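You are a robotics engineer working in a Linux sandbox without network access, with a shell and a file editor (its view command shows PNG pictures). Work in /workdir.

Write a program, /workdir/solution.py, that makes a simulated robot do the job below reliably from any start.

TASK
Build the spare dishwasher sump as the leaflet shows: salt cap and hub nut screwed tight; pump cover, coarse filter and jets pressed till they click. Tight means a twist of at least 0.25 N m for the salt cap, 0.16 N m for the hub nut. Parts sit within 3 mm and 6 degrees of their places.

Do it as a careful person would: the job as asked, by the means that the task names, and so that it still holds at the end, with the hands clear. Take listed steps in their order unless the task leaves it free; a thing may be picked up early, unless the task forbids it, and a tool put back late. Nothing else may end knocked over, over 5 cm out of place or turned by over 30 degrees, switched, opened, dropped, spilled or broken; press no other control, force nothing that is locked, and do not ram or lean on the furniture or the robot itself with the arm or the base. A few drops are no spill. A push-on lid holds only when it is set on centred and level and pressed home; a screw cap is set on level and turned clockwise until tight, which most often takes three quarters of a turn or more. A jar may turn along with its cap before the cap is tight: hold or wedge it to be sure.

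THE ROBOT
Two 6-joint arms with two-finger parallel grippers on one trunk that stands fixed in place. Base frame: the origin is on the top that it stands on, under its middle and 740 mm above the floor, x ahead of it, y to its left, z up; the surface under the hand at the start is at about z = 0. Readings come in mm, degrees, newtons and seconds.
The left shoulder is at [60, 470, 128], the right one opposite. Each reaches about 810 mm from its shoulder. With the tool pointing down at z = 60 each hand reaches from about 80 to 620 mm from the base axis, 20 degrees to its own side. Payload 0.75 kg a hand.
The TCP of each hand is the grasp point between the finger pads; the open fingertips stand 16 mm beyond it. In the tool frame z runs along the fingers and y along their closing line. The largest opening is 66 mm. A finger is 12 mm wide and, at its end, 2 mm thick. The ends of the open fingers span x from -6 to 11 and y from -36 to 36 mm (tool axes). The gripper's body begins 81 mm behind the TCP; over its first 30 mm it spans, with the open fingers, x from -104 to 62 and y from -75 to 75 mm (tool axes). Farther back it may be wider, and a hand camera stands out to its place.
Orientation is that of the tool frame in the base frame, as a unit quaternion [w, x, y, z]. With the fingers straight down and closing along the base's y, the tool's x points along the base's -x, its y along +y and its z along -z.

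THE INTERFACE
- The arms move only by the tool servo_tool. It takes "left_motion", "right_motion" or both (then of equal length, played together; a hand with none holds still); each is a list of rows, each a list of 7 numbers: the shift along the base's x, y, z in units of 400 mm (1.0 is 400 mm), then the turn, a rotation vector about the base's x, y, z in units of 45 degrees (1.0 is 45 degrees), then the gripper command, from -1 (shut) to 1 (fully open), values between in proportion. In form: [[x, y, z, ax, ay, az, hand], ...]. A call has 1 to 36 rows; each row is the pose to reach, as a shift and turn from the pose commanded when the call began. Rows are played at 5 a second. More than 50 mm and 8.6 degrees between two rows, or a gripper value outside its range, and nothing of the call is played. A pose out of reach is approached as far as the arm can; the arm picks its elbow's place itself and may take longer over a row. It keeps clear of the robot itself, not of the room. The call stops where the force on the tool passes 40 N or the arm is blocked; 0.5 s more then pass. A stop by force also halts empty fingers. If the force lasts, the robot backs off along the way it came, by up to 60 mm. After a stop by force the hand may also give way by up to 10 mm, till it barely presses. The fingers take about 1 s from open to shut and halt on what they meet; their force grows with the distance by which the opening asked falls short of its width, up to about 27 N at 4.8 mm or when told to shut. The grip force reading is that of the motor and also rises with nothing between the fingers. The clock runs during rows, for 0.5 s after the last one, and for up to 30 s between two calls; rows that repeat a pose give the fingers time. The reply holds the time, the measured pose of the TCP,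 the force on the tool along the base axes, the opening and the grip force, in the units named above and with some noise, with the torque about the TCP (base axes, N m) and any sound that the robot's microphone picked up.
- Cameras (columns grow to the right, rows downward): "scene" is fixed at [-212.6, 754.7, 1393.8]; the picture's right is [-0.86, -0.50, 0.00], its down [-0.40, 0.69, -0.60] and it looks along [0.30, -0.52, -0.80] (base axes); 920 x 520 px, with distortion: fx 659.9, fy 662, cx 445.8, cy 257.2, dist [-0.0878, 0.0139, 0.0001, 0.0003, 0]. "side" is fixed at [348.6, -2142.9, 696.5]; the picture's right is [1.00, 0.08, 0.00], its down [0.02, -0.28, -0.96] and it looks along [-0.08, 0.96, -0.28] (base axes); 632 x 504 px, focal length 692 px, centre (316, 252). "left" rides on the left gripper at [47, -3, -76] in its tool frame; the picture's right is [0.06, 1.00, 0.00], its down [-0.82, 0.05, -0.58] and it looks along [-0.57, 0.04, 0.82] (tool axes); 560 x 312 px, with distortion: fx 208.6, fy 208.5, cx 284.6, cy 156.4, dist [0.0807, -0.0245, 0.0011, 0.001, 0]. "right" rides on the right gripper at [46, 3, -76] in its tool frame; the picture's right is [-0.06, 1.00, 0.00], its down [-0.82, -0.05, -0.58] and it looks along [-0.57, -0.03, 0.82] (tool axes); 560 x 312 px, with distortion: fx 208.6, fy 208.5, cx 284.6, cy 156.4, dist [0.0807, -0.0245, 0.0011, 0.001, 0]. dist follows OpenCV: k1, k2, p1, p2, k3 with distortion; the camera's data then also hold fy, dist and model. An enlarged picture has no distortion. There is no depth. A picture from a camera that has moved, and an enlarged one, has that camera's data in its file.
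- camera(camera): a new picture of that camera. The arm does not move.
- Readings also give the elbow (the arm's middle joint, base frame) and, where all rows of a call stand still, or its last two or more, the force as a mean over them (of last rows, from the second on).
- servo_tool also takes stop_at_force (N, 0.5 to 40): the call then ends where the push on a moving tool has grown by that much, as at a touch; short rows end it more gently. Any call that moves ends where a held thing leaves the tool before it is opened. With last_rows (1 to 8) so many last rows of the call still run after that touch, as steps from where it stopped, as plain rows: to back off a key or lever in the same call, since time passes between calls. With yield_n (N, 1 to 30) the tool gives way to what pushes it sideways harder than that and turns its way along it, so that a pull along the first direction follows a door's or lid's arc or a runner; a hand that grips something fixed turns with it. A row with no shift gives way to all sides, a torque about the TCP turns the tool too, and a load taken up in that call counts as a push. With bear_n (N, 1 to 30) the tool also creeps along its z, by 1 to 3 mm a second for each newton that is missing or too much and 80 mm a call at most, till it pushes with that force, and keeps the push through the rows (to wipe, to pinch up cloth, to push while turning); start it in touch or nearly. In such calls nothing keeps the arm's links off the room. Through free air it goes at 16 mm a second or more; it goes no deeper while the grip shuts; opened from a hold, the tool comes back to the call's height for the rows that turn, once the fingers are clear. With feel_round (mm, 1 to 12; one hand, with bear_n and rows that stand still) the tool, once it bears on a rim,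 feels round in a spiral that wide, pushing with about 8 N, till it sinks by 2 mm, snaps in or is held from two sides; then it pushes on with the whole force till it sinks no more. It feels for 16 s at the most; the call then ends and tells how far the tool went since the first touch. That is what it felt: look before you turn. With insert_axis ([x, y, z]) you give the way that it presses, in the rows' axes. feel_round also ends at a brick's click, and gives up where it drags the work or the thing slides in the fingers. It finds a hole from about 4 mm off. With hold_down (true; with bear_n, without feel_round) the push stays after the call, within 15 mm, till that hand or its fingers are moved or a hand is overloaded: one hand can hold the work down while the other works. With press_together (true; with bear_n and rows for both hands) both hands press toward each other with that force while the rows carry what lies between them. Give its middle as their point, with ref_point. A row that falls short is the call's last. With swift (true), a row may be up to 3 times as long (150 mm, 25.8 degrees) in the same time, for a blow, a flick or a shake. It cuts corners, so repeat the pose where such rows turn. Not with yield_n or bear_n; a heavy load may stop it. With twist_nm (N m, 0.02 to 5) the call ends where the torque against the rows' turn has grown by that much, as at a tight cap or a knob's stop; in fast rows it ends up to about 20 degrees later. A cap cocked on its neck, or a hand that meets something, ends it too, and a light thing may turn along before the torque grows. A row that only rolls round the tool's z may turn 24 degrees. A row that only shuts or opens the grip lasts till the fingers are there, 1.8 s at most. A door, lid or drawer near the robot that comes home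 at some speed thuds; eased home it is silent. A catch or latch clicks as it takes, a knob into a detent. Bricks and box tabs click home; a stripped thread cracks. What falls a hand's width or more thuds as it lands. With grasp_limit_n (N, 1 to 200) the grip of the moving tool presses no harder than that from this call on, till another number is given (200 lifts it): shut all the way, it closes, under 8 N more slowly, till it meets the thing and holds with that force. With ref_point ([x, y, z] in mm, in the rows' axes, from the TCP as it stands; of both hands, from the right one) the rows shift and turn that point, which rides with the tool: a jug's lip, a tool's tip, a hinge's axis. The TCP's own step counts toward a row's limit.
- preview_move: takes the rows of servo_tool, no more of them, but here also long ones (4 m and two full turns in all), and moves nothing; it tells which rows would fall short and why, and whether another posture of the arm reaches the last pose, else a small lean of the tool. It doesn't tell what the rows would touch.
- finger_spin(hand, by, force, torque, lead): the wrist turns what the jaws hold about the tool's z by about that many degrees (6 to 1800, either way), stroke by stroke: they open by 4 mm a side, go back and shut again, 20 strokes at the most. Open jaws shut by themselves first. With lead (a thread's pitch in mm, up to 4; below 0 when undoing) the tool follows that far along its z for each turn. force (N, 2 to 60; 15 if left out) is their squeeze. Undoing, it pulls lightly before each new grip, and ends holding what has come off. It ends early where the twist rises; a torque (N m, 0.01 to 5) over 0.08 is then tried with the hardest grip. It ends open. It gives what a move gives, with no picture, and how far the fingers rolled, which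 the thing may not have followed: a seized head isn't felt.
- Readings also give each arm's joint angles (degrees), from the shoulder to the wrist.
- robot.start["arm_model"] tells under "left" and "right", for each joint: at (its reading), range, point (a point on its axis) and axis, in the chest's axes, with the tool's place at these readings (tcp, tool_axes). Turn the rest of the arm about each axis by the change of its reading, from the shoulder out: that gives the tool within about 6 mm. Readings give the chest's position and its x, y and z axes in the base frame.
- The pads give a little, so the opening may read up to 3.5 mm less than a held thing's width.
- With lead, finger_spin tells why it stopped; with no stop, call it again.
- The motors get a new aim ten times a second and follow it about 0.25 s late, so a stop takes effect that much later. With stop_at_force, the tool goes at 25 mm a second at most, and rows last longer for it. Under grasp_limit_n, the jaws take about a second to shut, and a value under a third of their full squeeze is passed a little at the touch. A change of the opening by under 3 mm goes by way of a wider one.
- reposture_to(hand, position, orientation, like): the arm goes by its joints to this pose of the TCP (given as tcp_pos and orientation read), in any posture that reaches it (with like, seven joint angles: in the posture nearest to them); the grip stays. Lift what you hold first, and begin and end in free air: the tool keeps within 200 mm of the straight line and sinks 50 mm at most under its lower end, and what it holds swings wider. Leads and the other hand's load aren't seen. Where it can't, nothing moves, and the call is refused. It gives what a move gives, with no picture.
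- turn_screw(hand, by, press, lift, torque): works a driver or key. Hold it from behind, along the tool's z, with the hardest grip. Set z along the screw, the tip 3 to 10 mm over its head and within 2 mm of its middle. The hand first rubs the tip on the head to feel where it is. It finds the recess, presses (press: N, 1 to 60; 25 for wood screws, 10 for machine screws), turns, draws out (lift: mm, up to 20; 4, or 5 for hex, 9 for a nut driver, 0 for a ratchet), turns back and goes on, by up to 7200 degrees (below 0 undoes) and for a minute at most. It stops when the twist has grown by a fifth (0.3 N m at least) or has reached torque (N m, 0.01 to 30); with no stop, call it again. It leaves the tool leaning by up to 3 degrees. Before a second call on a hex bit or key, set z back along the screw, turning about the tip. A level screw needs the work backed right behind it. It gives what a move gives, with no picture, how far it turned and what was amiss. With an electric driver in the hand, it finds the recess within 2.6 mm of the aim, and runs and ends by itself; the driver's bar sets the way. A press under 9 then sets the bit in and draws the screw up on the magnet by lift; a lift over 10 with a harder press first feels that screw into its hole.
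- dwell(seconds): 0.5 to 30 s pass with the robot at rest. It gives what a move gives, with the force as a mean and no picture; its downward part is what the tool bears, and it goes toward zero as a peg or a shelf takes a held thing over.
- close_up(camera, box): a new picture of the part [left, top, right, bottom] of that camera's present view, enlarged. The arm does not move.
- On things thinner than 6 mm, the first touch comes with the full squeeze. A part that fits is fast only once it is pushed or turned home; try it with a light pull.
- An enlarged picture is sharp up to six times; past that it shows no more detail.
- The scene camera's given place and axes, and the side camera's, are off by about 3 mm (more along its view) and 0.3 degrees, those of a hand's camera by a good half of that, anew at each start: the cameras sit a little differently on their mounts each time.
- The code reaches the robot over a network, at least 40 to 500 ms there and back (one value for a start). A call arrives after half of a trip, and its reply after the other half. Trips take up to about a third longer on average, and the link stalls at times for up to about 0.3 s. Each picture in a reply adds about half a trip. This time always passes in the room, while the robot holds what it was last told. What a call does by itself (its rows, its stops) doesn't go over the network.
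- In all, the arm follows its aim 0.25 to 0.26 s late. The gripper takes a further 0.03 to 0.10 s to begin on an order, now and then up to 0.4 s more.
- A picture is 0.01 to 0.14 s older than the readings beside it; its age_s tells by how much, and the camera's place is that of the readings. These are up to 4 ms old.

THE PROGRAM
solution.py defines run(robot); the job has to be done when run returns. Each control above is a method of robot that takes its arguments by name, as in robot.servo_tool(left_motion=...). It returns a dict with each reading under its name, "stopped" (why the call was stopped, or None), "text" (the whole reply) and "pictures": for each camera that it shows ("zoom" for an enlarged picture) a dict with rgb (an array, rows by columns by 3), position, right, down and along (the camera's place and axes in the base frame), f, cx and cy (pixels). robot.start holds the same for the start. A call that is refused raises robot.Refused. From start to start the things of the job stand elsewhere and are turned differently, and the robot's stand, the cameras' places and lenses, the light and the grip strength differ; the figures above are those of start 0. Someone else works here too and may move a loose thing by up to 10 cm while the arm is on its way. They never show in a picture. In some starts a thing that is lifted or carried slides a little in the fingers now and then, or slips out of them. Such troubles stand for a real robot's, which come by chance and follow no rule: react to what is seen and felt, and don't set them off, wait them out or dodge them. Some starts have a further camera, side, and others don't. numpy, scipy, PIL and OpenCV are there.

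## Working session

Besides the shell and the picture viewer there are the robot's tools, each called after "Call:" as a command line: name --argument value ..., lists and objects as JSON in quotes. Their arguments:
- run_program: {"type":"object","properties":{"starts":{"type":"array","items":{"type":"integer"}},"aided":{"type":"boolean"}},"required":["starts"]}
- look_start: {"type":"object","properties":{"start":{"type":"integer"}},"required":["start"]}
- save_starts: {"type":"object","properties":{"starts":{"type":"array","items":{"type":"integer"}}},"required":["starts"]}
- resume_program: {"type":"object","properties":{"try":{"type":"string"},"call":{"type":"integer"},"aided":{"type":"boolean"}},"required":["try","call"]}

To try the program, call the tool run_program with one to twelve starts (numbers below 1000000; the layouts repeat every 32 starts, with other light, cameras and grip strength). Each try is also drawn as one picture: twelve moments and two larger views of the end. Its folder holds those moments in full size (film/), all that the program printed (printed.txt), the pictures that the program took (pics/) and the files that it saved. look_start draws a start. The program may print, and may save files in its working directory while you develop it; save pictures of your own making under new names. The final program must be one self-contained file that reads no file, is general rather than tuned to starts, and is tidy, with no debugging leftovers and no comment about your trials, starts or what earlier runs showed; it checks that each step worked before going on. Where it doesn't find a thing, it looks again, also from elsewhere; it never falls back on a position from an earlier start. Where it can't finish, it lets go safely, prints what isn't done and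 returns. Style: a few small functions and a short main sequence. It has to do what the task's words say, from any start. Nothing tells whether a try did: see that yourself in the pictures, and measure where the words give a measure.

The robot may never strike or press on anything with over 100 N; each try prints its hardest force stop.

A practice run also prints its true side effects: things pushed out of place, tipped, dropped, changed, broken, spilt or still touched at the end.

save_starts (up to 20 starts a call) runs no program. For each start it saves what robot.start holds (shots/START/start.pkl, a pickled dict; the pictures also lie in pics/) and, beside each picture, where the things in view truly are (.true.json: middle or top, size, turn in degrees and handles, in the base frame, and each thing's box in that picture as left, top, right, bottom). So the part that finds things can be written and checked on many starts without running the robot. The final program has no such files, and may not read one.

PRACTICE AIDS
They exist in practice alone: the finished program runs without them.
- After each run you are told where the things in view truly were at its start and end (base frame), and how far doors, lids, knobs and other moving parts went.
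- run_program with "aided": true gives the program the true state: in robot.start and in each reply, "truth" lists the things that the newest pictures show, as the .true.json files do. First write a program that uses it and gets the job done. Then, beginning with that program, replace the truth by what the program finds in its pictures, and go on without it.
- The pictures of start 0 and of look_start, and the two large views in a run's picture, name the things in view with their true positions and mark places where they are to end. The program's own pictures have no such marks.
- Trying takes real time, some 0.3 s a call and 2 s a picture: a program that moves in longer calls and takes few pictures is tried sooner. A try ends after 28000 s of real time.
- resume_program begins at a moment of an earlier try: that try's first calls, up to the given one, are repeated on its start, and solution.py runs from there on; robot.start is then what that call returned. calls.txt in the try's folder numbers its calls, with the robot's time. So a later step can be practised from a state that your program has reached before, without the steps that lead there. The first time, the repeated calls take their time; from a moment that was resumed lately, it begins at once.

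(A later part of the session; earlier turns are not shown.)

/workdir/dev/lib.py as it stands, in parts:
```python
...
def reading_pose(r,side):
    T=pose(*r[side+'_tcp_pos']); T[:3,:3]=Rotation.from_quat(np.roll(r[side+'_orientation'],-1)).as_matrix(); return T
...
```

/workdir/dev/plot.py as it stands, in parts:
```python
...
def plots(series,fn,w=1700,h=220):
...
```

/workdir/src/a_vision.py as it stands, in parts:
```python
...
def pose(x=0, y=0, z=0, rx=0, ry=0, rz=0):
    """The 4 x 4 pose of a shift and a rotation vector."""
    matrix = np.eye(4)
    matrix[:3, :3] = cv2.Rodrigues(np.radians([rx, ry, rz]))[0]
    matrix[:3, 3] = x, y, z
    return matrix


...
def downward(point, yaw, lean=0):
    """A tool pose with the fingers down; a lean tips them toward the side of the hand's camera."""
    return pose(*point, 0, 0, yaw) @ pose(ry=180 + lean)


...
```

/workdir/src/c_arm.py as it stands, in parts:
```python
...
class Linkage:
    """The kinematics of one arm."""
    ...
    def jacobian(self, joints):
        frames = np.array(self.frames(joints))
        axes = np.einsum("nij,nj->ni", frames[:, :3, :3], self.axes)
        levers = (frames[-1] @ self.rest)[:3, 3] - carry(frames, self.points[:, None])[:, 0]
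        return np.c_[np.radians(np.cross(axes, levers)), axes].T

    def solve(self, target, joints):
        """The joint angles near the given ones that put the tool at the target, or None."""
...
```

```bash
cd /workdir && cat mk.py dev/rec.py dev/lib.py tests/shapes.py dev/mock.py dev/fits.py dev/plot.py
```

```text
"""mk.py [test.py [run_dir call]] -> solution.py"""
import sys,glob,pickle,base64,zlib
core=''.join(open(f).read() for f in sorted(glob.glob('/workdir/src/[a-z]_*.py')))
if len(sys.argv)>1:
    res=None
    if len(sys.argv)>2:
        D=pickle.load(open(glob.glob(f'/workdir/runs/{sys.argv[2]}*/log.pkl')[0],'rb')); n=int(sys.argv[3])
        st=next((l['before'] for l in D['log'] if l['n']==n+1),D['end'])
        res=base64.b64encode(zlib.compress(pickle.dumps((D['start'],st,n)))).decode()
    core+=open('/workdir/dev/rec.py').read()+f'\nRESUME={res!r}\n'+open(sys.argv[1]).read()
compile(core,'solution.py','exec'); open('/workdir/solution.py','w').write(core)


# ======== development harness (not part of the final program) ========
import pickle, base64, traceback, time, os, zlib
np.set_printoptions(suppress=True, linewidth=200, precision=2)
LOG=[]; DEV={'n':0,'bench':None,'k':0,'fits':[]}
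def state_of(b):
    idx=lambda c: None if c is None else (b.things+b.arms).index(c)
    return dict(arms=[{k:getattr(a,k) for k in('error','doubt','opening','joints','gap','force')} for a in b.arms],
                things=[(t.local,idx(t.carrier),t.fitted) for t in b.things])
def restore(b,st):
    for a,d in zip(b.arms,st['arms']): a.__dict__.update(d)
    for t,(l,c,f) in zip(b.things,st['things']): t.local,t.carrier,t.fitted=l,None if c is None else (b.things+b.arms)[c],f
class Rec:
    def __init__(s,robot): s.r=robot; s.start=robot.start; s.Refused=robot.Refused
    def __getattr__(s,name):
        def call(**kw):
            st=state_of(DEV['bench']) if DEV['bench'] else None
            rep=getattr(s.r,name)(**kw); DEV['n']+=1
            LOG.append(dict(n=DEV['n'],name=name,kw=kw,before=st,stack=[f.name for f in traceback.extract_stack()[-8:-1]],r={k:v for k,v in rep.items() if k!='pictures'}))
            if rep.get('stopped'): say('STOPPED',rep['stopped'])
            return rep
        return call
TXT=[]
def say(*a): TXT.append('[%d] '%DEV['n']+' '.join(str(x) for x in a))
_fit=fit
def fit(view,outline_at,place,size):
    z,r,q=_fit(view,outline_at,place,size); who=traceback.extract_stack()[-3].name
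    if who!='search':
        o=outline_at(z); DEV['k']+=1
        DEV['fits'].append(dict(n=DEV['n'],who=who,q=q,z=z,T=place(z),T0=place(0*z),count=len(o),cam=view.pose))
        if DEV.get('draw',True):
            im=cv2.resize(np.clip(view.rgb[...,::-1],0,255).astype(np.uint8),None,fx=1.5,fy=1.5,interpolation=cv2.INTER_CUBIC)
            if len(o):
                for p in (view.trace(o,place(z))[0]+.5+.5j)*1.5:
                    if abs(p)<1e4: cv2.circle(im,(int(p.real*16),int(p.imag*16)),14,(255,0,255),-1,cv2.LINE_AA,4)
            cv2.putText(im,'%d %s q%.2f n%d'%(DEV['n'],who,q,len(o)),(5,20),0,.7,(0,255,255),2)
            cv2.imwrite('fit_%04d_%03d.jpg'%(DEV['n'],DEV['k']),im)
    return z,r,q
def run(robot):
    rec=Rec(robot); t0=time.process_time()
    if RESUME:
        start,st,DEV['n']=pickle.loads(zlib.decompress(base64.b64decode(RESUME)))
        for p in start['pictures'].values(): p['rgb']=np.zeros(p['rgb'],np.uint8)
        rec.start=start
    b=DEV['bench']=Bench(rec)
    if RESUME: restore(b,st)
    try: test(b)
    except Exception: e=traceback.format_exc(); say(e); print(e[-200:])
    st0={k:v for k,v in rec.start.items() if k!='pictures'}; st0['pictures']={k:{**p,'rgb':p['rgb'].shape} for k,p in rec.start['pictures'].items()}
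    pickle.dump(dict(start=st0,log=LOG,fits=DEV['fits'],end=state_of(b),n=DEV['n']),open('log.pkl','wb')); open('say.txt','w').write('\n'.join(TXT)+'\n')
    print('calls',DEV['n'],'cpu %.0f'%(time.process_time()-t0))
import sys,glob,pickle,json,time
sys.path.insert(0,'/workdir/dev')
for f in sorted(glob.glob('/workdir/src/[a-y]_*.py')): exec(compile(open(f).read(),f,'exec'))
np.set_printoptions(suppress=True,linewidth=200,precision=2)
def reading_pose(r,side):
    T=pose(*r[side+'_tcp_pos']); T[:3,:3]=Rotation.from_quat(np.roll(r[side+'_orientation'],-1)).as_matrix(); return T
def truth(s): return json.load(open(f'/workdir/shots/{s%32}/pics/000_scene.true.json'))['things']
def base_truth(s):
    t=truth(s)[0]; return pose(*t['centre'][:2],0,0,0,t['yaw']+90)@pose(1,0,0)
def overlay(view,items,k=2,crop=None):
    im=cv2.resize(np.clip(view.rgb[...,::-1],0,255).astype(np.uint8),None,fx=k,fy=k,interpolation=cv2.INTER_CUBIC)
    for o,T in items:
        for p in (view.trace(o,T)[0]+.5+.5j)*k:
            if abs(p)<1e4: cv2.circle(im,(int(p.real*16),int(p.imag*16)),14,(255,0,255),-1,cv2.LINE_AA,4)
    return im
def sheet(ims,fn,cols=3):
    h,w=max(i.shape[0] for i in ims),max(i.shape[1] for i in ims)
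    ims=[cv2.copyMakeBorder(i,0,h-i.shape[0],0,w-i.shape[1],0) for i in ims]; ims+=[ims[0]*0]*(-len(ims)%cols)
    cv2.imwrite(fn,np.vstack([np.hstack(ims[i:i+cols]) for i in range(0,len(ims),cols)]))
def prepare(b):
    for a in b.arms: park(b,a)
    views=b.overviews()
    b.base.put(max((f for v in views for f in b.search(b.base,v)),key=lambda f:f[0])[1])
    b.survey(views)
    for t in b.things: say(t.name, None if t.pose is None else t.pose[:3,3])
def test(b):
    prepare(b)
    for a in b.arms:
        tune(b,a); say(a.error)
        seen=set()
        for t in b.things[1:-1]:
            if t.pose is None or t.name in seen or (t.pose[1,3]>20)!=(a.name=='left'): continue
            seen.add(t.name); p=t.pose[:3,3]
            for yaws,lean in((range(-180,0,30),0),(range(0,180,30),-25),(range(-180,180,30),15)):
                z=max(t.shape.high[2]+40,70); c=[downward([*p[:2],0],y,lean)@pose(0,0,-z) for y in yaws]
                cost=[awkwardness(b,a,x,10,66) for x in c]
                if min(cost)>40: continue
                try: travel(b,a,c[int(np.argmin(cost))])
                except Trouble as e: say(e); continue
                v=a.shoot(carry(t.pose,np.array(prism(rectangle(t.shape.low[0]-6,t.shape.high[0]+6,t.shape.low[1]-6,t.shape.high[1]+6),0,t.shape.high[2]))))
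                P,q=b.measure(t,v,t.pose,(3,3,1,0,0,0 if t.round else 2)); say('PART',t.name,P[:3,3],'%.2f'%q)
                if q>.4: t.put(raised(P,-P[2,3]))
        if a.name=='right':
            for name,xy,z,r in(('pump',PUMP,30,28),('neck',NECK,52,30),('spindle',(0,0),112,26),('filter',FILTER,30,33)):
                for yaw,lean in((30,0),(-60,-25 if name!='pump' else 10)):
                    p=carry(b.base.pose,np.array([[*xy,z]]))[0]; c=downward(p,yaw+(60 if name=='filter' else 0),lean-15*(name=='filter'))@pose(0,0,-65)
                    try: travel(b,a,c)
                    except Trouble as e: say(e); continue
                    b.calibrate(a,a.shoot()); b.calibrate(a,a.shoot(p+np.array(prism(rectangle(-r,r,-r,r),-10,10))*.8)); say('BASE',name)
                    for k in range(2):
                        tg=pose(*np.random.default_rng(DEV['n']).normal(size=3)*[3,3,1])@a.pose; n=DEV['n']; a.settle(tg); say('settle',DEV['n']-n,between(a.pose,tg))
        park(b,a)
"""kinematic mock: catches crashes; pictures are crops of the start pictures"""
import sys,pickle,os,numpy as np,cv2
sys.path.insert(0,'/workdir'); os.makedirs('/workdir/tmp/mock',exist_ok=True); os.chdir('/workdir/tmp/mock')
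import solution as S
from solution import *
class Robot:
    class Refused(Exception): pass
    def __init__(s,k):
        s.start=pickle.load(open(f'/workdir/shots/{k}/start.pkl','rb')); s.r={k:v for k,v in s.start.items()}; s.a={d:Arm(s,d) for d in('left','right')}
    def servo_tool(s,**kw):
        for d,a in s.a.items():
            if d+'_motion' in kw:
                R=np.array(kw[d+'_motion']); assert len(R)<=36; T0=a.linkage.tool(a.joints); last=T0
                for r in R:
                    T=pose(0,0,0,*r[3:6]*45)@T0; T[:3,3]=T0[:3,3]+r[:3]*400; e=between(last,T); assert norm(e[:3])<50 and norm(e[3:])<8.6,e
                    a.joints=a.linkage.solve(T,a.joints); last=T
                q=np.zeros(7); q[a.linkage.used]=a.joints
                s.r.update({d+'_tcp_pos':T[:3,3],d+'_orientation':np.roll(Rotation.from_matrix(T[:3,:3]).as_quat(),1),d+'_joint angles':q,d+'_finger_gap':33*(R[-1,6]+1)})
        return dict(s.r)
    def camera(s,camera):
        p=dict(s.start['pictures'][camera])
        if camera in s.a: a=s.a[camera]; T=a.eye(); p.update(right=T[:3,0],down=T[:3,1],along=T[:3,2],position=T[:3,3])
        return dict(pictures={camera:p},text='')
    def close_up(s,camera,box): return dict(pictures={'zoom':s.camera(camera)['pictures'][camera]},text='')
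_l=Arm.learn
Arm.learn=lambda *a:True
S.run(Robot(int(sys.argv[1]))); print(open('say.txt').read()[-2500:])
import sys,glob; sys.path.insert(0,'/workdir/dev')
from lib import *
d=glob.glob(f'/workdir/runs/{sys.argv[1]}*')[0]; F=sorted(glob.glob(d+'/fit_*.jpg')+glob.glob(d+'/*/fit_*.jpg'))
lo,hi=int(sys.argv[2]),int(sys.argv[3]); F=[f for f in F if lo<=int(f.split('fit_')[1][:4])<=hi]
k=float(sys.argv[4]) if len(sys.argv)>4 else .66
print(len(F)); sheet([cv2.resize(cv2.imread(f),None,fx=k,fy=k,interpolation=cv2.INTER_AREA) for f in F[:24]],'/workdir/tmp/a.png',int(1700/(840*k)))
import numpy as np,cv2
COL=[(0,0,220),(0,160,0),(220,0,0),(0,150,220),(200,0,200),(160,160,0)]
def plots(series,fn,w=1700,h=220):
    out=[]
    for name,Y in series:
        Y=np.array(Y,float).reshape(len(Y),-1); im=np.full((h,w,3),255,np.uint8); lo,hi=np.nanmin(Y),np.nanmax(Y); hi+=1e-6
        y=lambda v:int(h-12-(v-lo)/(hi-lo)*(h-24)); st=10**np.floor(np.log10((hi-lo)/2)); st*=2 if (hi-lo)/st>10 else 1
        for v in np.arange(np.ceil(lo/st)*st,hi,st): cv2.line(im,(40,y(v)),(w,y(v)),(220,220,220)); cv2.putText(im,f'{v:.3g}',(0,y(v)+4),0,.4,(0,0,0))
        x=lambda i:int(45+i*(w-50)/len(Y))
        for i in range(0,len(Y),10): cv2.line(im,(x(i),0),(x(i),h),(235,235,235)); cv2.putText(im,str(i),(x(i),h-2),0,.35,(0,0,0))
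        for k in range(Y.shape[1]):
            for i in range(len(Y)):
                cv2.circle(im,(x(i),y(Y[i,k])),2,COL[k%6],-1)
                if i: cv2.line(im,(x(i-1),y(Y[i-1,k])),(x(i),y(Y[i,k])),COL[k%6],1,cv2.LINE_AA)
        cv2.putText(im,name,(50,14),0,.5,(0,0,0)); im[-1]=0; out.append(im)
    cv2.imwrite(fn,np.vstack(out))
```

```bash
cd /workdir && ls runs | tail -30; cat > tmp/st1.py <<'E'
import sys; sys.path.insert(0,'/workdir/dev')
from lib import *
D=pickle.load(open(glob.glob('/workdir/runs/012_start12/log.pkl')[0],'rb'))
L=Linkage(D['start'],'right')
T0=reading_pose(D['start'],'right'); C=downward(T0[:3,3],0); 
print(T0[:3,3]); 
q=np.array(D['start']['right_joint angles'])[L.used]
qc=q.copy()
for l in D['log']:
    if l['name']!='servo_tool' or 'right_motion' not in l['kw']: continue
    R=np.array(l['kw']['right_motion']); C0=C.copy()
    def ap(r):
        T=pose(0,0,0,*r[3:6]*45)@C0; T[:3,3]=C0[:3,3]+r[:3]*400; return T
    C=ap(R[-1]); T=reading_pose(l['r'],'right'); qn=L.solve(T,np.array(l['r']['right_joint angles'])[L.used]); qcn=L.solve(C,qn)
    if 'settle' in l['stack'] and l['n']<230:
        print(l['n'],len(R),'want',np.round(qcn-qc,2),'got',np.round(qn-q,2),'e',np.round(qcn-qn,2), 't',l['r']['clock'])
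    q,qc=qn,qcn
E
python tmp/st1.py | head -70
```

```text
003_start27
004_start27
005_start27
006_start11
006_start12
006_start19
006_start24
006_start30
007_start1
007_start12
007_start2
008_start1
008_start12
009_start12
010_start12
011_start12
011_start24
011_start3
012_start12
012_start3
[ 333.9 -481.3  257.5]
116 7 want [-0.9  -0.4   0.72  0.02 -0.32 -0.91] got [-0.91 -0.22  0.81 -0.08 -0.25 -0.78] e [ 0.11 -0.77 -0.07 -0.03 -0.5  -0.05] t 248.3
117 7 want [-0.04 -0.23 -0.03  0.11 -0.01 -0.14] got [-0.14 -0.09 -0.1   0.19  0.06 -0.32] e [ 0.21 -0.91  0.01 -0.11 -0.58  0.13] t 250.4
118 7 want [ 0.1  -0.14  0.07 -0.09 -0.08  0.19] got [ 0.17 -0.41  0.25 -0.08 -0.35  0.19] e [ 0.15 -0.64 -0.17 -0.13 -0.3   0.13] t 252.6
119 7 want [-0.07  0.26 -0.17 -0.01  0.28 -0.01] got [-0.1   0.14 -0.31 -0.1   0.65 -0.16] e [ 0.18 -0.52 -0.03 -0.04 -0.68  0.28] t 254.8
120 7 want [ 0.03  0.12  0.14  0.08 -0.38  0.16] got [ 0.07  0.02  0.53  0.25 -0.42  0.18] e [ 0.14 -0.41 -0.42 -0.21 -0.63  0.25] t 257.0
121 7 want [-0.04  0.11 -0.39 -0.16  0.04 -0.03] got [-0.07  0.27 -0.82 -0.46  0.14  0.01] e [ 0.17 -0.57  0.01  0.09 -0.73  0.22] t 259.2
122 7 want [ 0.03 -0.17  0.43  0.3  -0.09 -0.03] got [ 0.16 -0.2   0.64  0.42 -0.3  -0.02] e [ 0.05 -0.54 -0.21 -0.03 -0.53  0.2 ] t 261.3
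123 7 want [-0.12  0.04 -0.22 -0.12  0.2  -0.02] got [-0.11  0.02 -0.56 -0.42  0.39  0.32] e [ 0.03 -0.53  0.13  0.26 -0.71 -0.13] t 263.4
124 7 want [ 0.24 -0.57  0.52 -0.01  0.04  0.24] got [ 0.22 -0.64  1.18  0.12 -0.19  0.03] e [ 0.04 -0.45 -0.53  0.13 -0.48  0.07] t 265.6
125 7 want [ 0.01  0.09 -0.65 -0.13  0.22  0.21] got [ 0.04  0.16 -1.35 -0.06  0.53  0.08] e [ 0.01 -0.52  0.17  0.07 -0.78  0.2 ] t 267.7
126 7 want [-0.03 -0.09  0.7  -0.06 -0.29  0.12] got [-0.2  -0.05  1.03 -0.15 -0.59  0.45] e [ 0.18 -0.56 -0.15  0.15 -0.48 -0.13] t 269.9
127 7 want [ 0.16 -0.03 -0.33  0.09  0.3  -0.34] got [ 0.41 -0.02 -0.55  0.23  0.28 -0.39] e [-0.06 -0.56  0.07  0.02 -0.46 -0.08] t 272.0
128 7 want [-0.24 -0.01  0.23 -0.14  0.02  0.06] got [-0.45  0.01  0.6  -0.15  0.19 -0.04] e [ 0.16 -0.58 -0.31  0.03 -0.64  0.02] t 274.1
129 7 want [ 0.22 -0.01 -0.38  0.01 -0.18  0.1 ] got [ 0.46 -0.02 -1.   -0.04 -0.22  0.37] e [-0.09 -0.57  0.32  0.08 -0.6  -0.25] t 276.3
130 7 want [-0.25  0.    0.63  0.05  0.05 -0.27] got [-0.62  0.01  1.16  0.37  0.14 -0.8 ] e [ 0.29 -0.58 -0.21 -0.24 -0.7   0.28] t 278.4
131 7 want [ 0.38  0.01 -0.53 -0.34 -0.11  0.53] got [ 0.6  -0.04 -0.85 -0.64 -0.38  0.88] e [ 0.06 -0.52  0.1   0.06 -0.42 -0.07] t 280.5
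136 7 want [ 0.01  0.27 -0.33 -0.01  0.06  0.02] got [-0.01  0.   -0.02  0.03 -0.08 -0.09] e [-0.04 -0.44 -0.05  0.24 -0.72 -0.06] t 290.0
137 7 want [ 0.05  0.24 -0.33 -0.06  0.17  0.16] got [ 0.07  0.29 -0.5  -0.18  0.25  0.35] e [-0.06 -0.49  0.12  0.36 -0.8  -0.25] t 292.1
138 7 want [-0.03 -0.05  0.17  0.12 -0.07 -0.2 ] got [-0.09 -0.06  0.22  0.22 -0.31 -0.23] e [-0.   -0.48  0.08  0.26 -0.56 -0.23] t 294.3
139 7 want [ 0.06  0.02 -0.05 -0.1   0.24  0.03] got [ 0.06 -0.05 -0.   -0.25  0.31  0.36] e [-0.   -0.41  0.04  0.41 -0.63 -0.56] t 296.4
140 7 want [ 0.    0.07 -0.04  0.15 -0.07 -0.33] got [ 0.08  0.12 -0.19  0.1   0.13 -0.26] e [-0.08 -0.46  0.19  0.46 -0.83 -0.62] t 298.5
141 7 want [-0.07 -0.05  0.15  0.05 -0.2  -0.07] got [ 0.02 -0.12  0.25  0.06 -0.24 -0.04] e [-0.16 -0.4   0.09  0.45 -0.8  -0.64] t 300.6
142 7 want [-0.09  0.06 -0.1  -0.01  0.04 -0.02] got [-0.15  0.06 -0.24  0.02  0.1  -0.14] e [-0.1  -0.4   0.23  0.41 -0.86 -0.53] t 302.8
143 7 want [ 0.07  0.    0.14 -0.04 -0.06  0.12] got [ 0.04 -0.    0.45  0.04 -0.44 -0.06] e [-0.08 -0.39 -0.07  0.33 -0.48 -0.35] t 305.0
144 7 want [ 0.81  0.11 -0.16 -0.05 -0.09  0.83] got [ 0.68  0.16 -0.31 -0.01  0.02  0.61] e [ 0.05 -0.44  0.08  0.29 -0.59 -0.12] t 307.1
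145 7 want [ 0.13 -0.05  0.15 -0.03 -0.1   0.22] got [ 0.11 -0.02  0.55 -0.03 -0.32  0.04] e [ 0.08 -0.47 -0.32  0.29 -0.38  0.06] t 309.3
146 7 want [ 0.02 -0.02 -0.4   0.    0.21  0.18] got [ 0.21  0.06 -0.98  0.07  0.38  0.82] e [-0.12 -0.55  0.26  0.22 -0.55 -0.58] t 311.5
147 7 want [-0.2  -0.09  0.58 -0.05 -0.16 -0.65] got [-0.22 -0.06  0.82 -0.25 -0.15 -0.71] e [-0.1  -0.58  0.02  0.42 -0.56 -0.52] t 313.7
148 7 want [ 0.03 -0.02 -0.24  0.18 -0.02  0.07] got [-0.1  -0.08 -0.44  0.56 -0.   -0.29] e [ 0.03 -0.53  0.22  0.04 -0.58 -0.16] t 315.8
149 7 want [ 0.12  0.05  0.2  -0.38 -0.01  0.36] got [ 0.06  0.05  0.56 -0.47  0.07  0.21] e [ 0.1  -0.52 -0.13  0.14 -0.67 -0.01] t 318.0
150 7 want [ 0.07  0.01 -0.36  0.09 -0.09  0.15] got [ 0.25  0.05 -0.78  0.1  -0.15  0.52] e [-0.08 -0.56  0.29  0.13 -0.62 -0.37] t 320.1
151 7 want [-0.18 -0.05  0.42  0.01  0.06 -0.37] got [-0.41 -0.05  0.84  0.02  0.18 -0.89] e [ 0.15 -0.55 -0.13  0.12 -0.73  0.15] t 322.3
156 7 want [-0.53 -0.29  0.52 -0.   -0.22 -0.53] got [-0.44 -0.27  0.9   0.25 -0.59 -0.42] e [ 0.02 -0.7  -0.4  -0.15 -0.3  -0.05] t 331.7
157 7 want [-0.14 -0.03 -0.42 -0.16  0.38 -0.14] got [-0.21  0.03 -1.08 -0.31  0.68  0.05] e [ 0.08 -0.76  0.26  0.   -0.59 -0.24] t 333.9
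158 7 want [ 0.06 -0.07  0.67  0.15 -0.29 -0.19] got [ 0.11 -0.    1.13  0.17 -0.44 -0.47] e [ 0.04 -0.83 -0.2  -0.02 -0.44  0.04] t 336.0
159 7 want [-0.04 -0.06 -0.47 -0.04  0.14  0.29] got [-0.14 -0.01 -1.28 -0.13  0.71  0.44] e [ 0.14 -0.87  0.6   0.07 -1.01 -0.11] t 338.2
160 7 want [ 0.1  -0.06  0.82  0.11 -0.56 -0.16] got [ 0.33 -0.08  1.49  0.11 -1.19 -0.27] e [-0.09 -0.85 -0.07  0.07 -0.39 -0.01] t 340.3
161 7 want [-0.23  0.04 -0.68 -0.01  0.63  0.11] got [-0.26 -0.03 -0.82 -0.12  0.88  0.31] e [-0.05 -0.78  0.06  0.18 -0.65 -0.21] t 342.4
162 7 want [ 0.03  0.05  0.15  0.11 -0.26 -0.21] got [ 0.02  0.04  0.15  0.19 -0.01 -0.4 ] e [-0.04 -0.77  0.07  0.1  -0.89 -0.02] t 344.6
163 7 want [ 0.02  0.01  0.   -0.09 -0.25  0.2 ] got [-0.07 -0.02  0.01 -0.07 -0.46  0.41] e [ 0.05 -0.74  0.06  0.08 -0.68 -0.23] t 346.7
164 7 want [ 0.26  0.35 -0.59 -0.    0.24  0.27] got [ 0.34  0.32 -0.84  0.11  0.7   0.34] e [-0.03 -0.71  0.3  -0.03 -1.14 -0.31] t 349.0
165 7 want [-0.08  0.02  0.25 -0.1  -0.46 -0.08] got [-0.08 -0.08  0.45 -0.34 -0.84 -0.02] e [-0.03 -0.61  0.1   0.21 -0.76 -0.37] t 351.2
166 7 want [-0.    0.1  -0.21  0.24  0.39 -0.05] got [-0.02  0.08 -0.16  0.4   0.17 -0.58] e [-0.01 -0.59  0.06  0.05 -0.55  0.17] t 353.3
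167 7 want [ 0.02  0.02 -0.04 -0.17  0.21  0.53] got [ 0.   -0.04  0.02 -0.05  0.16  0.49] e [ 0.01 -0.54 -0.   -0.07 -0.49  0.21] t 355.4
172 7 want [-0.18  0.23 -0.48 -0.02  0.15 -0.26] got [-0.26 -0.05  0.04 -0.05 -0.05 -0.08] e [ 0.1  -1.05  0.02 -0.11 -0.7   0.01] t 365.5
173 7 want [ 0.09  0.34 -0.6   0.12  0.26 -0.15] got [ 0.25  0.07 -0.72  0.14  0.26 -0.53] e [-0.06 -0.79  0.14 -0.13 -0.69  0.38] t 367.7
174 7 want [-0.15  0.25  0.13 -0.04  0.01  0.38] got [-0.3  -0.06  0.86 -0.17 -0.19  0.5 ] e [ 0.09 -0.48 -0.59  0.   -0.49  0.26] t 369.8
175 7 want [ 0.14  0.33 -0.74  0.14  0.2  -0.12] got [ 0.31  0.39 -1.33  0.23  0.26 -0.18] e [-0.08 -0.54 -0.01 -0.09 -0.55  0.32] t 371.9
176 7 want [-0.16 -0.08  0.59 -0.09 -0.05  0.05] got [-0.24  0.02  0.91 -0.11 -0.11  0.2 ] e [-0.   -0.64 -0.33 -0.07 -0.49  0.17] t 374.1
177 7 want [ 0.07 -0.08 -0.33  0.02  0.05 -0.14] got [ 0.06 -0.03 -1.04  0.3   0.19 -0.45] e [ 0.01 -0.69  0.39 -0.35 -0.63  0.48] t 376.2
178 7 want [ 0.01 -0.07  0.72 -0.28 -0.13  0.3 ] got [ 0.03 -0.06  1.3  -0.5  -0.44  0.65] e [-0.   -0.7  -0.19 -0.13 -0.33  0.13] t 378.4
179 7 want [-0.01  0.   -0.59  0.22  0.3  -0.35] got [-0.03 -0.05 -0.98  0.04  0.75 -0.2 ] e [ 0.01 -0.65  0.2   0.06 -0.78 -0.01] t 380.5
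180 7 want [-0.22 -0.05  0.23 -0.05 -0.25 -0.13] got [-0.32  0.07  0.24 -0.02 -0.36 -0.61] e [ 0.1  -0.77  0.19  0.03 -0.67  0.47] t 382.7
181 7 want [ 0.1  -0.11 -0.02 -0.04  0.11  0.49] got [ 0.19 -0.11  0.08 -0.    0.17  0.67] e [ 0.02 -0.77  0.09 -0.02 -0.74  0.29] t 384.9
182 7 want [-0.09 -0.01 -0.09 -0.03 -0.07 -0.19] got [-0.14  0.04 -0.41  0.13 -0.14 -0.11] e [ 0.07 -0.82  0.41 -0.17 -0.67  0.22] t 387.0
183 7 want [ 0.05 -0.05  0.32 -0.16  0.08 -0.08] got [ 0.08 -0.02  0.72 -0.36  0.07 -0.29] e [ 0.04 -0.86  0.01  0.02 -0.66  0.43] t 389.1
184 7 want [-0.03 -0.03 -0.41  0.19 -0.    0.23] got [-0.02 -0.07 -0.45  0.35 -0.2   0.47] e [ 0.03 -0.81  0.05 -0.15 -0.46  0.19] t 391.3
185 7 want [-0.01  0.04  0.05 -0.16  0.2  -0.26] got [-0.03 -0.03  0.06 -0.3   0.44 -0.48] e [ 0.06 -0.74  0.04  0.   -0.7   0.41] t 393.4
186 7 want [ 0.03  0.07 -0.    0.14 -0.24  0.23] got [ 0.13  0.    0.02  0.06 -0.39  0.35] e [-0.04 -0.67  0.02  0.08 -0.55  0.29] t 395.6
187 7 want [-0.1   0.07 -0.03  0.08  0.16 -0.13] got [-0.19  0.01 -0.09  0.1   0.28 -0.01] e [ 0.04 -0.62  0.08  0.07 -0.68  0.17] t 397.9
192 7 want [-0.32  0.1  -0.37 -0.    0.27 -0.32] got [-0.34  0.06 -0.35 -0.04  0.46 -0.22] e [ 0.12 -0.76  0.2   0.12 -0.74 -0.15] t 408.2
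193 7 want [-0.02  0.02 -0.04  0.07 -0.14 -0.07] got [-0.04 -0.08 -0.45  0.38 -0.32 -0.02] e [ 0.14 -0.66  0.6  -0.19 -0.56 -0.2 ] t 410.4
194 7 want [ 0.02  0.1   0.4  -0.3   0.19 -0.04] got [-0.01  0.54  0.95 -0.48  0.42 -0.41] e [ 0.17 -1.1   0.06 -0.01 -0.79  0.17] t 412.5
195 7 want [ 0.03 -0.41 -0.57  0.16 -0.24  0.38] got [ 0.1  -0.1  -0.85  0.24 -0.51  0.36] e [ 0.1  -1.42  0.34 -0.1  -0.53  0.19] t 414.8
196 7 want [-0.07 -0.34  0.28 -0.07  0.29  0.01] got [-0.06 -0.54  0.45 -0.39  0.52  0.3 ] e [ 0.1  -1.22  0.17  0.23 -0.76 -0.11] t 416.9
197 7 want [-0.01  0.19 -0.13  0.33 -0.26 -0.3 ] got [-0.03 -0.02 -0.3   0.43 -0.42 -0.38] e [ 0.11 -1.    0.34  0.12 -0.59 -0.03] t 419.0
198 7 want [ 0.02  0.21  0.16 -0.12  0.17  0.08] got [ 0.07  0.16  0.51 -0.08  0.38  0.06] e [ 0.07 -0.95 -0.01  0.08 -0.8  -0.  ] t 421.2
199 7 want [-0.04  0.07 -0.35 -0.04 -0.22  0.02] got [-0.14  0.13 -1.02 -0.05 -0.35  0.1 ] e [ 0.16 -1.01  0.67  0.1  -0.68 -0.07] t 423.4
200 7 want [-0.08  0.61 -0.77  0.    0.16 -0.08] got [-0.16  0.62 -0.57  0.1   0.3  -0.15] e [ 0.24 -1.02  0.47 -0.   -0.82 -0.  ] t 425.5
```

```bash
cd /workdir && cat > tmp/st2.py <<'E'
import sys; sys.path.insert(0,'/workdir/dev')
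from lib import *
from plot import plots
def series(run,side):
    D=pickle.load(open(glob.glob(f'/workdir/runs/{run}/log.pkl')[0],'rb'))
    L=Linkage(D['start'],side)
    T0=reading_pose(D['start'],side); C=downward(T0[:3,3],0)
    q=np.array(D['start'][side+'_joint angles'])[L.used]; out=[]
    for l in D['log']:
        if l['name']!='servo_tool' or side+'_motion' not in l['kw']: continue
        R=np.array(l['kw'][side+'_motion']); C0=C.copy()
        def ap(r):
            T=pose(0,0,0,*r[3:6]*45)@C0; T[:3,3]=C0[:3,3]+r[:3]*400; return T
        C=ap(R[-1]); T=reading_pose(l['r'],side); qn=L.solve(T,np.array(l['r'][side+'_joint angles'])[L.used])
        rows=[];p=q
        for r in R: p=L.solve(ap(r),p); rows.append(p)
        J=L.jacobian(qn); W=np.r_[np.array(l['r'][side+'_force'])/1000*180/np.pi,l['r'][side+'_torque']]
        out.append(dict(n=l['n'],q=qn,rows=np.array(rows),tau=J.T@W,t=l['r']['clock'],settle='settle' in l['stack'],r=l['r'])); q=qn
    return out
if __name__=='__main__':
  for run in('012_start12','012_start3'):
    S=series(run,'right'); print(S[5]['r']['text']); print({k:v for k,v in S[5]['r'].items() if k.startswith('right')})
    E=np.array([s['rows'][-1]-s['q'] for s in S]); TAU=np.array([s['tau'] for s in S]); ser=[]
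    for j in range(6):
        A=np.c_[TAU[:,j],np.ones(len(E))]; c=np.linalg.lstsq(A,E[:,j],rcond=None)[0]
        print(j,c,np.std(E[:,j]),np.std(A@c-E[:,j]),np.mean(TAU[:,j]),np.std(TAU[:,j])); ser.append((f'j{j}',np.c_[E[:,j],TAU[:,j]*c[0]]))
    plots(ser,'tmp/a.png',h=170)
E
python tmp/st2.py
```

```text
clock: 51.2
left_tcp_pos: [288.6, 423.3, 269.4]
left_orientation: [-0.001, 0.0, 1.0, 0.003]
left_force: [1.2, 0.8, 0.2]
left_torque: [-0.05, -0.02, 0.01]
left_finger_gap: 66.1
left_gripper_force: 0.1
left_joint angles: [11.8, -23.2, 0.0, 105.2, -0.2, 98.2, 11.7]
left_elbow: [-0.7, 483.1, 424.9]
right_tcp_pos: [342.4, -110.1, 228.2]
right_orientation: [0.013, 0.88, -0.474, -0.034]
right_force: [-3.8, -6.2, -4.5]
right_torque: [0.14, -0.22, -0.03]
right_finger_gap: 65.7
right_gripper_force: 0.1
right_joint angles: [50.4, 22.3, 0.0, 59.2, 3.5, 100.8, -72.4]
right_elbow: [168.5, -339.2, 384.5]
right joints allow a turn about the tool's z of: [240.0, -100.0]
chest position: [-0.1, -0.2, 128.0]
chest axes: [[1.0, 0.0, 0.0], [0.0, 1.0, 0.0], [0.0, 0.0, 1.0]]
{'right_tcp_pos': [342.4, -110.1, 228.2], 'right_orientation': [0.013, 0.88, -0.474, -0.034], 'right_force': [-3.8, -6.2, -4.5], 'right_torque': [0.14, -0.22, -0.03], 'right_finger_gap': 65.7, 'right_gripper_force': 0.1, 'right_joint angles': [50.4, 22.3, 0.0, 59.2, 3.5, 100.8, -72.4], 'right_elbow': [168.5, -339.2, 384.5], "right joints allow a turn about the tool's z of": [240.0, -100.0]}
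0 [-0.02  0.08] 0.15416759128673052 0.1540638499348267 0.010425757625905778 0.37602149760266246
1 [-0.1  -0.63] 0.5356861873818936 0.5306644675082004 0.31359332698136144 0.7263232645796466
2 [-0.06  0.15] 0.3351153773768761 0.3161363334383297 -0.05626395315702953 1.7252124376262417
3 [-0.17 -0.  ] 0.2305379649917593 0.22917145604391287 -0.014778233653257459 0.14672603233235165
4 [-0.02 -0.7 ] 0.2320491865482225 0.2312209364784401 -0.20951967254782533 0.9984775268917943
5 [0.3 0.1] 0.3442876096062474 0.34413611438427727 -0.00033354580888718047 0.03390888836061678
clock: 50.9
left_tcp_pos: [291.7, 422.6, 269.7]
left_orientation: [-0.001, 0.002, 1.0, 0.003]
left_force: [-0.5, 0.8, 0.1]
left_torque: [-0.01, -0.02, -0.01]
left_finger_gap: 66.0
left_gripper_force: 0.1
left_joint angles: [11.8, -22.5, 0.0, 104.6, -0.3, 98.1, 11.5]
left_elbow: [-2.4, 482.8, 431.9]
right_tcp_pos: [345.9, -99.3, 197.7]
right_orientation: [-0.005, 0.865, -0.501, -0.036]
right_force: [5.8, 6.4, 2.2]
right_torque: [-0.13, 0.2, 0.06]
right_finger_gap: 66.1
right_gripper_force: 0.0
right_joint angles: [50.5, 22.2, 0.0, 65.1, 4.2, 92.8, -69.2]
right_elbow: [167.9, -342.4, 383.1]
right joints allow a turn about the tool's z of: [240.0, -100.0]
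chest position: [0.1, -0.1, 127.9]
chest axes: [[1.0, 0.0, 0.0], [0.0, 1.0, 0.0], [0.0, 0.0, 1.0]]
{'right_tcp_pos': [345.9, -99.3, 197.7], 'right_orientation': [-0.005, 0.865, -0.501, -0.036], 'right_force': [5.8, 6.4, 2.2], 'right_torque': [-0.13, 0.2, 0.06], 'right_finger_gap': 66.1, 'right_gripper_force': 0.0, 'right_joint angles': [50.5, 22.2, 0.0, 65.1, 4.2, 92.8, -69.2], 'right_elbow': [167.9, -342.4, 383.1], "right joints allow a turn about the tool's z of": [240.0, -100.0]}
0 [ -0.88 -11.29] 12.327787050687547 12.322669625842085 -0.02821043679828634 0.4047156295730586
1 [ 0.11 -7.86] 14.341466878274195 14.341187431972234 0.4244540191819421 0.8282521314188981
2 [-0.09 16.51] 20.749100896797703 20.74853097621609 0.22092260520951973 1.7898199524746667
3 [-2.81 16.87] 15.275759779364877 15.268291367350223 0.00783273441197595 0.1702468482993363
4 [-0.58 -7.89] 27.756102930851135 27.749395485083042 -0.019058764345669395 1.060472297705874
5 [-227.9  -145.19] 65.259949250509 64.73882146153957 0.001414926964057381 0.03611634142614302
```

View /workdir/tmp/a.png

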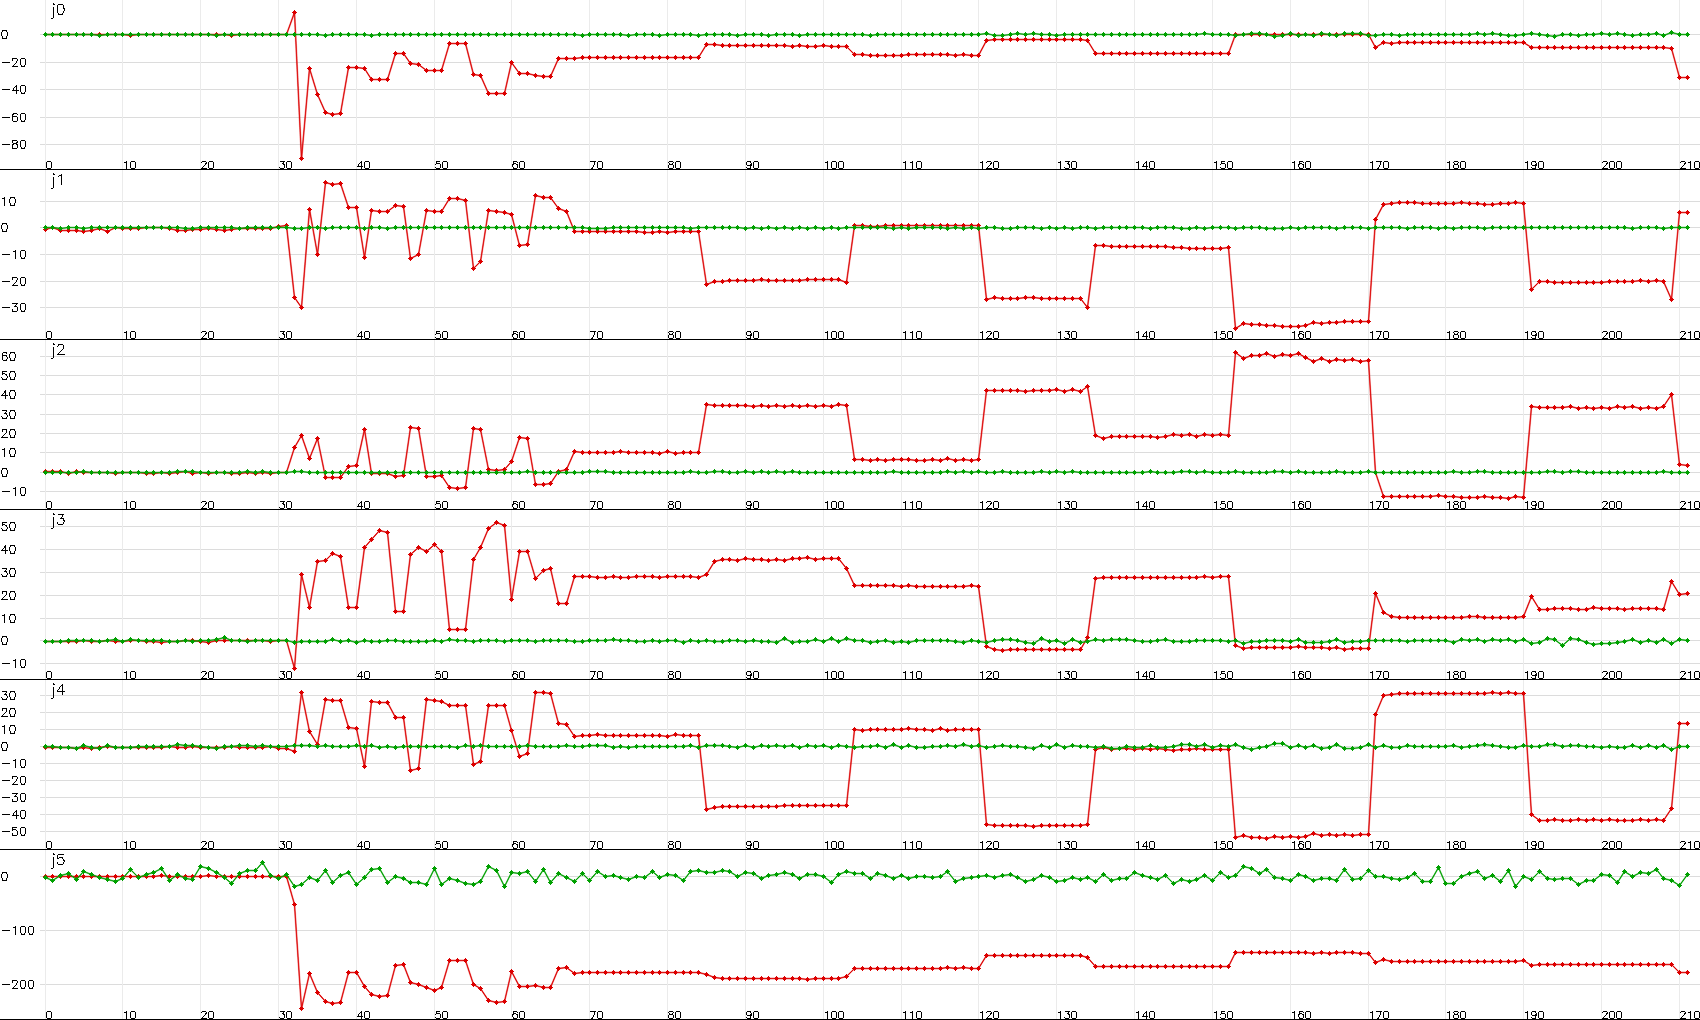

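```bash
cd /workdir && grep -n STOP runs/012_start*/say.txt; cat > tmp/st3.py <<'E'
import sys; sys.path.insert(0,'/workdir/tmp')
from st2 import *
S=series('012_start3','right')
for s in S[29:35]: print(s['n'],len(s['rows']),s['q'],s['rows'][-1],s['r']['stopped'], s['t'])
print(S[32]['rows']); print(S[32]['r']['text'][-600:])
S=series('012_start12','right')
E=np.array([s['rows'][-1]-s['q'] for s in S]); TAU=np.array([s['tau'] for s in S]); DQ=np.diff([s['q'] for s in S],axis=0,prepend=0)
plots([(f'j{j} e, tau/2, sign dq',np.c_[E[:,j],TAU[:,j]/np.std(TAU[:,j])*.4,np.clip(DQ[:,j],-.5,.5)][30:130]) for j in range(6)],'tmp/a.png',h=170)
E
python tmp/st3.py
```

```text
48 11 [ 29.43  28.34  81.41  -1.96  82.98 -26.85] [ 29.55  28.08  80.9   -2.3   82.74 -26.53] None 120.5
50 17 [ 68.58 -30.76 148.83   3.48  62.76 101.72] [ 68.59 -30.15 148.8    3.64  61.66 101.78] None 125.5
51 5 [ 68.68 -31.22 150.18   4.36  60.2  101.54] [ 68.53 -30.44 150.14   4.55  59.13 101.13] None 127.3
53 17 [ 72.47 -36.26 153.34   1.59  58.14  89.48] [ 88.92 -62.43 166.09 -10.32  54.89  37.5 ] None 129.5
54 14 [ 72.46 -36.27 153.37   1.59  58.13  89.47] [ -17.14  -65.96  172.18   30.9    90.21 -154.79] None 130.5
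56 14 [ 64.89 -14.68 139.53   6.92  69.75   6.14] [  40.58   -7.76  146.53   21.59   78.29 -173.93] None 134.8
[[ 69.91 -32.67 151.69   3.31  58.16  96.55]
 [ 71.14 -34.37 152.73   2.28  57.47  92.2 ]
 [ 72.37 -36.12 153.78   1.25  56.82  87.86]
 [ 73.61 -37.93 154.85   0.23  56.22  83.54]
 [ 74.86 -39.8  155.92  -0.79  55.65  79.24]
 [ 76.13 -41.73 157.    -1.79  55.14  74.95]
 [ 77.41 -43.73 158.09  -2.79  54.69  70.68]
 [ 78.7  -45.81 159.18  -3.78  54.31  66.42]
 [ 80.03 -47.97 160.27  -4.75  54.01  62.17]
 [ 81.38 -50.21 161.35  -5.72  53.79  57.94]
 [ 82.76 -52.55 162.43  -6.67  53.68  53.72]
 [ 84.2  -54.99 163.5   -7.64  54.19  49.54]
 [ 85.7  -57.54 164.55  -8.58  54.33  45.37]
 [ 87.28 -60.21 165.59  -9.53  54.62  41.25]
 [ 88.98 -63.01 166.62 -10.49  55.09  37.2 ]
 [ 88.98 -63.01 166.62 -10.49  55.09  37.2 ]
 [ 88.92 -62.43 166.09 -10.32  54.89  37.5 ]]
]
right_tcp_pos: [102.2, -321.5, 69.6]
right_orientation: [-0.005, 0.155, 0.987, 0.043]
right_force: [1.7, 7.0, 2.3]
right_torque: [-0.27, 0.17, -0.07]
right_finger_gap: 66.1
right_gripper_force: 0.0
right_joint angles: [72.3, -36.2, 0.0, 153.3, 1.6, 58.1, 89.4]
right_elbow: [20.3, -591.2, 402.9]
right hand out of reach, approached as far as the arm can: row 4 (row 4: the arm would meet the robot's body; short by 3.0 mm and 8.0 degrees)
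right joints allow a turn about the tool's z of: [20.0, 0.0]
chest position: [0.1, -0.1, 127.9]
chest axes: [[1.0, 0.0, 0.0], [0.0, 1.0, 0.0], [0.0, 0.0, 1.0]]
```

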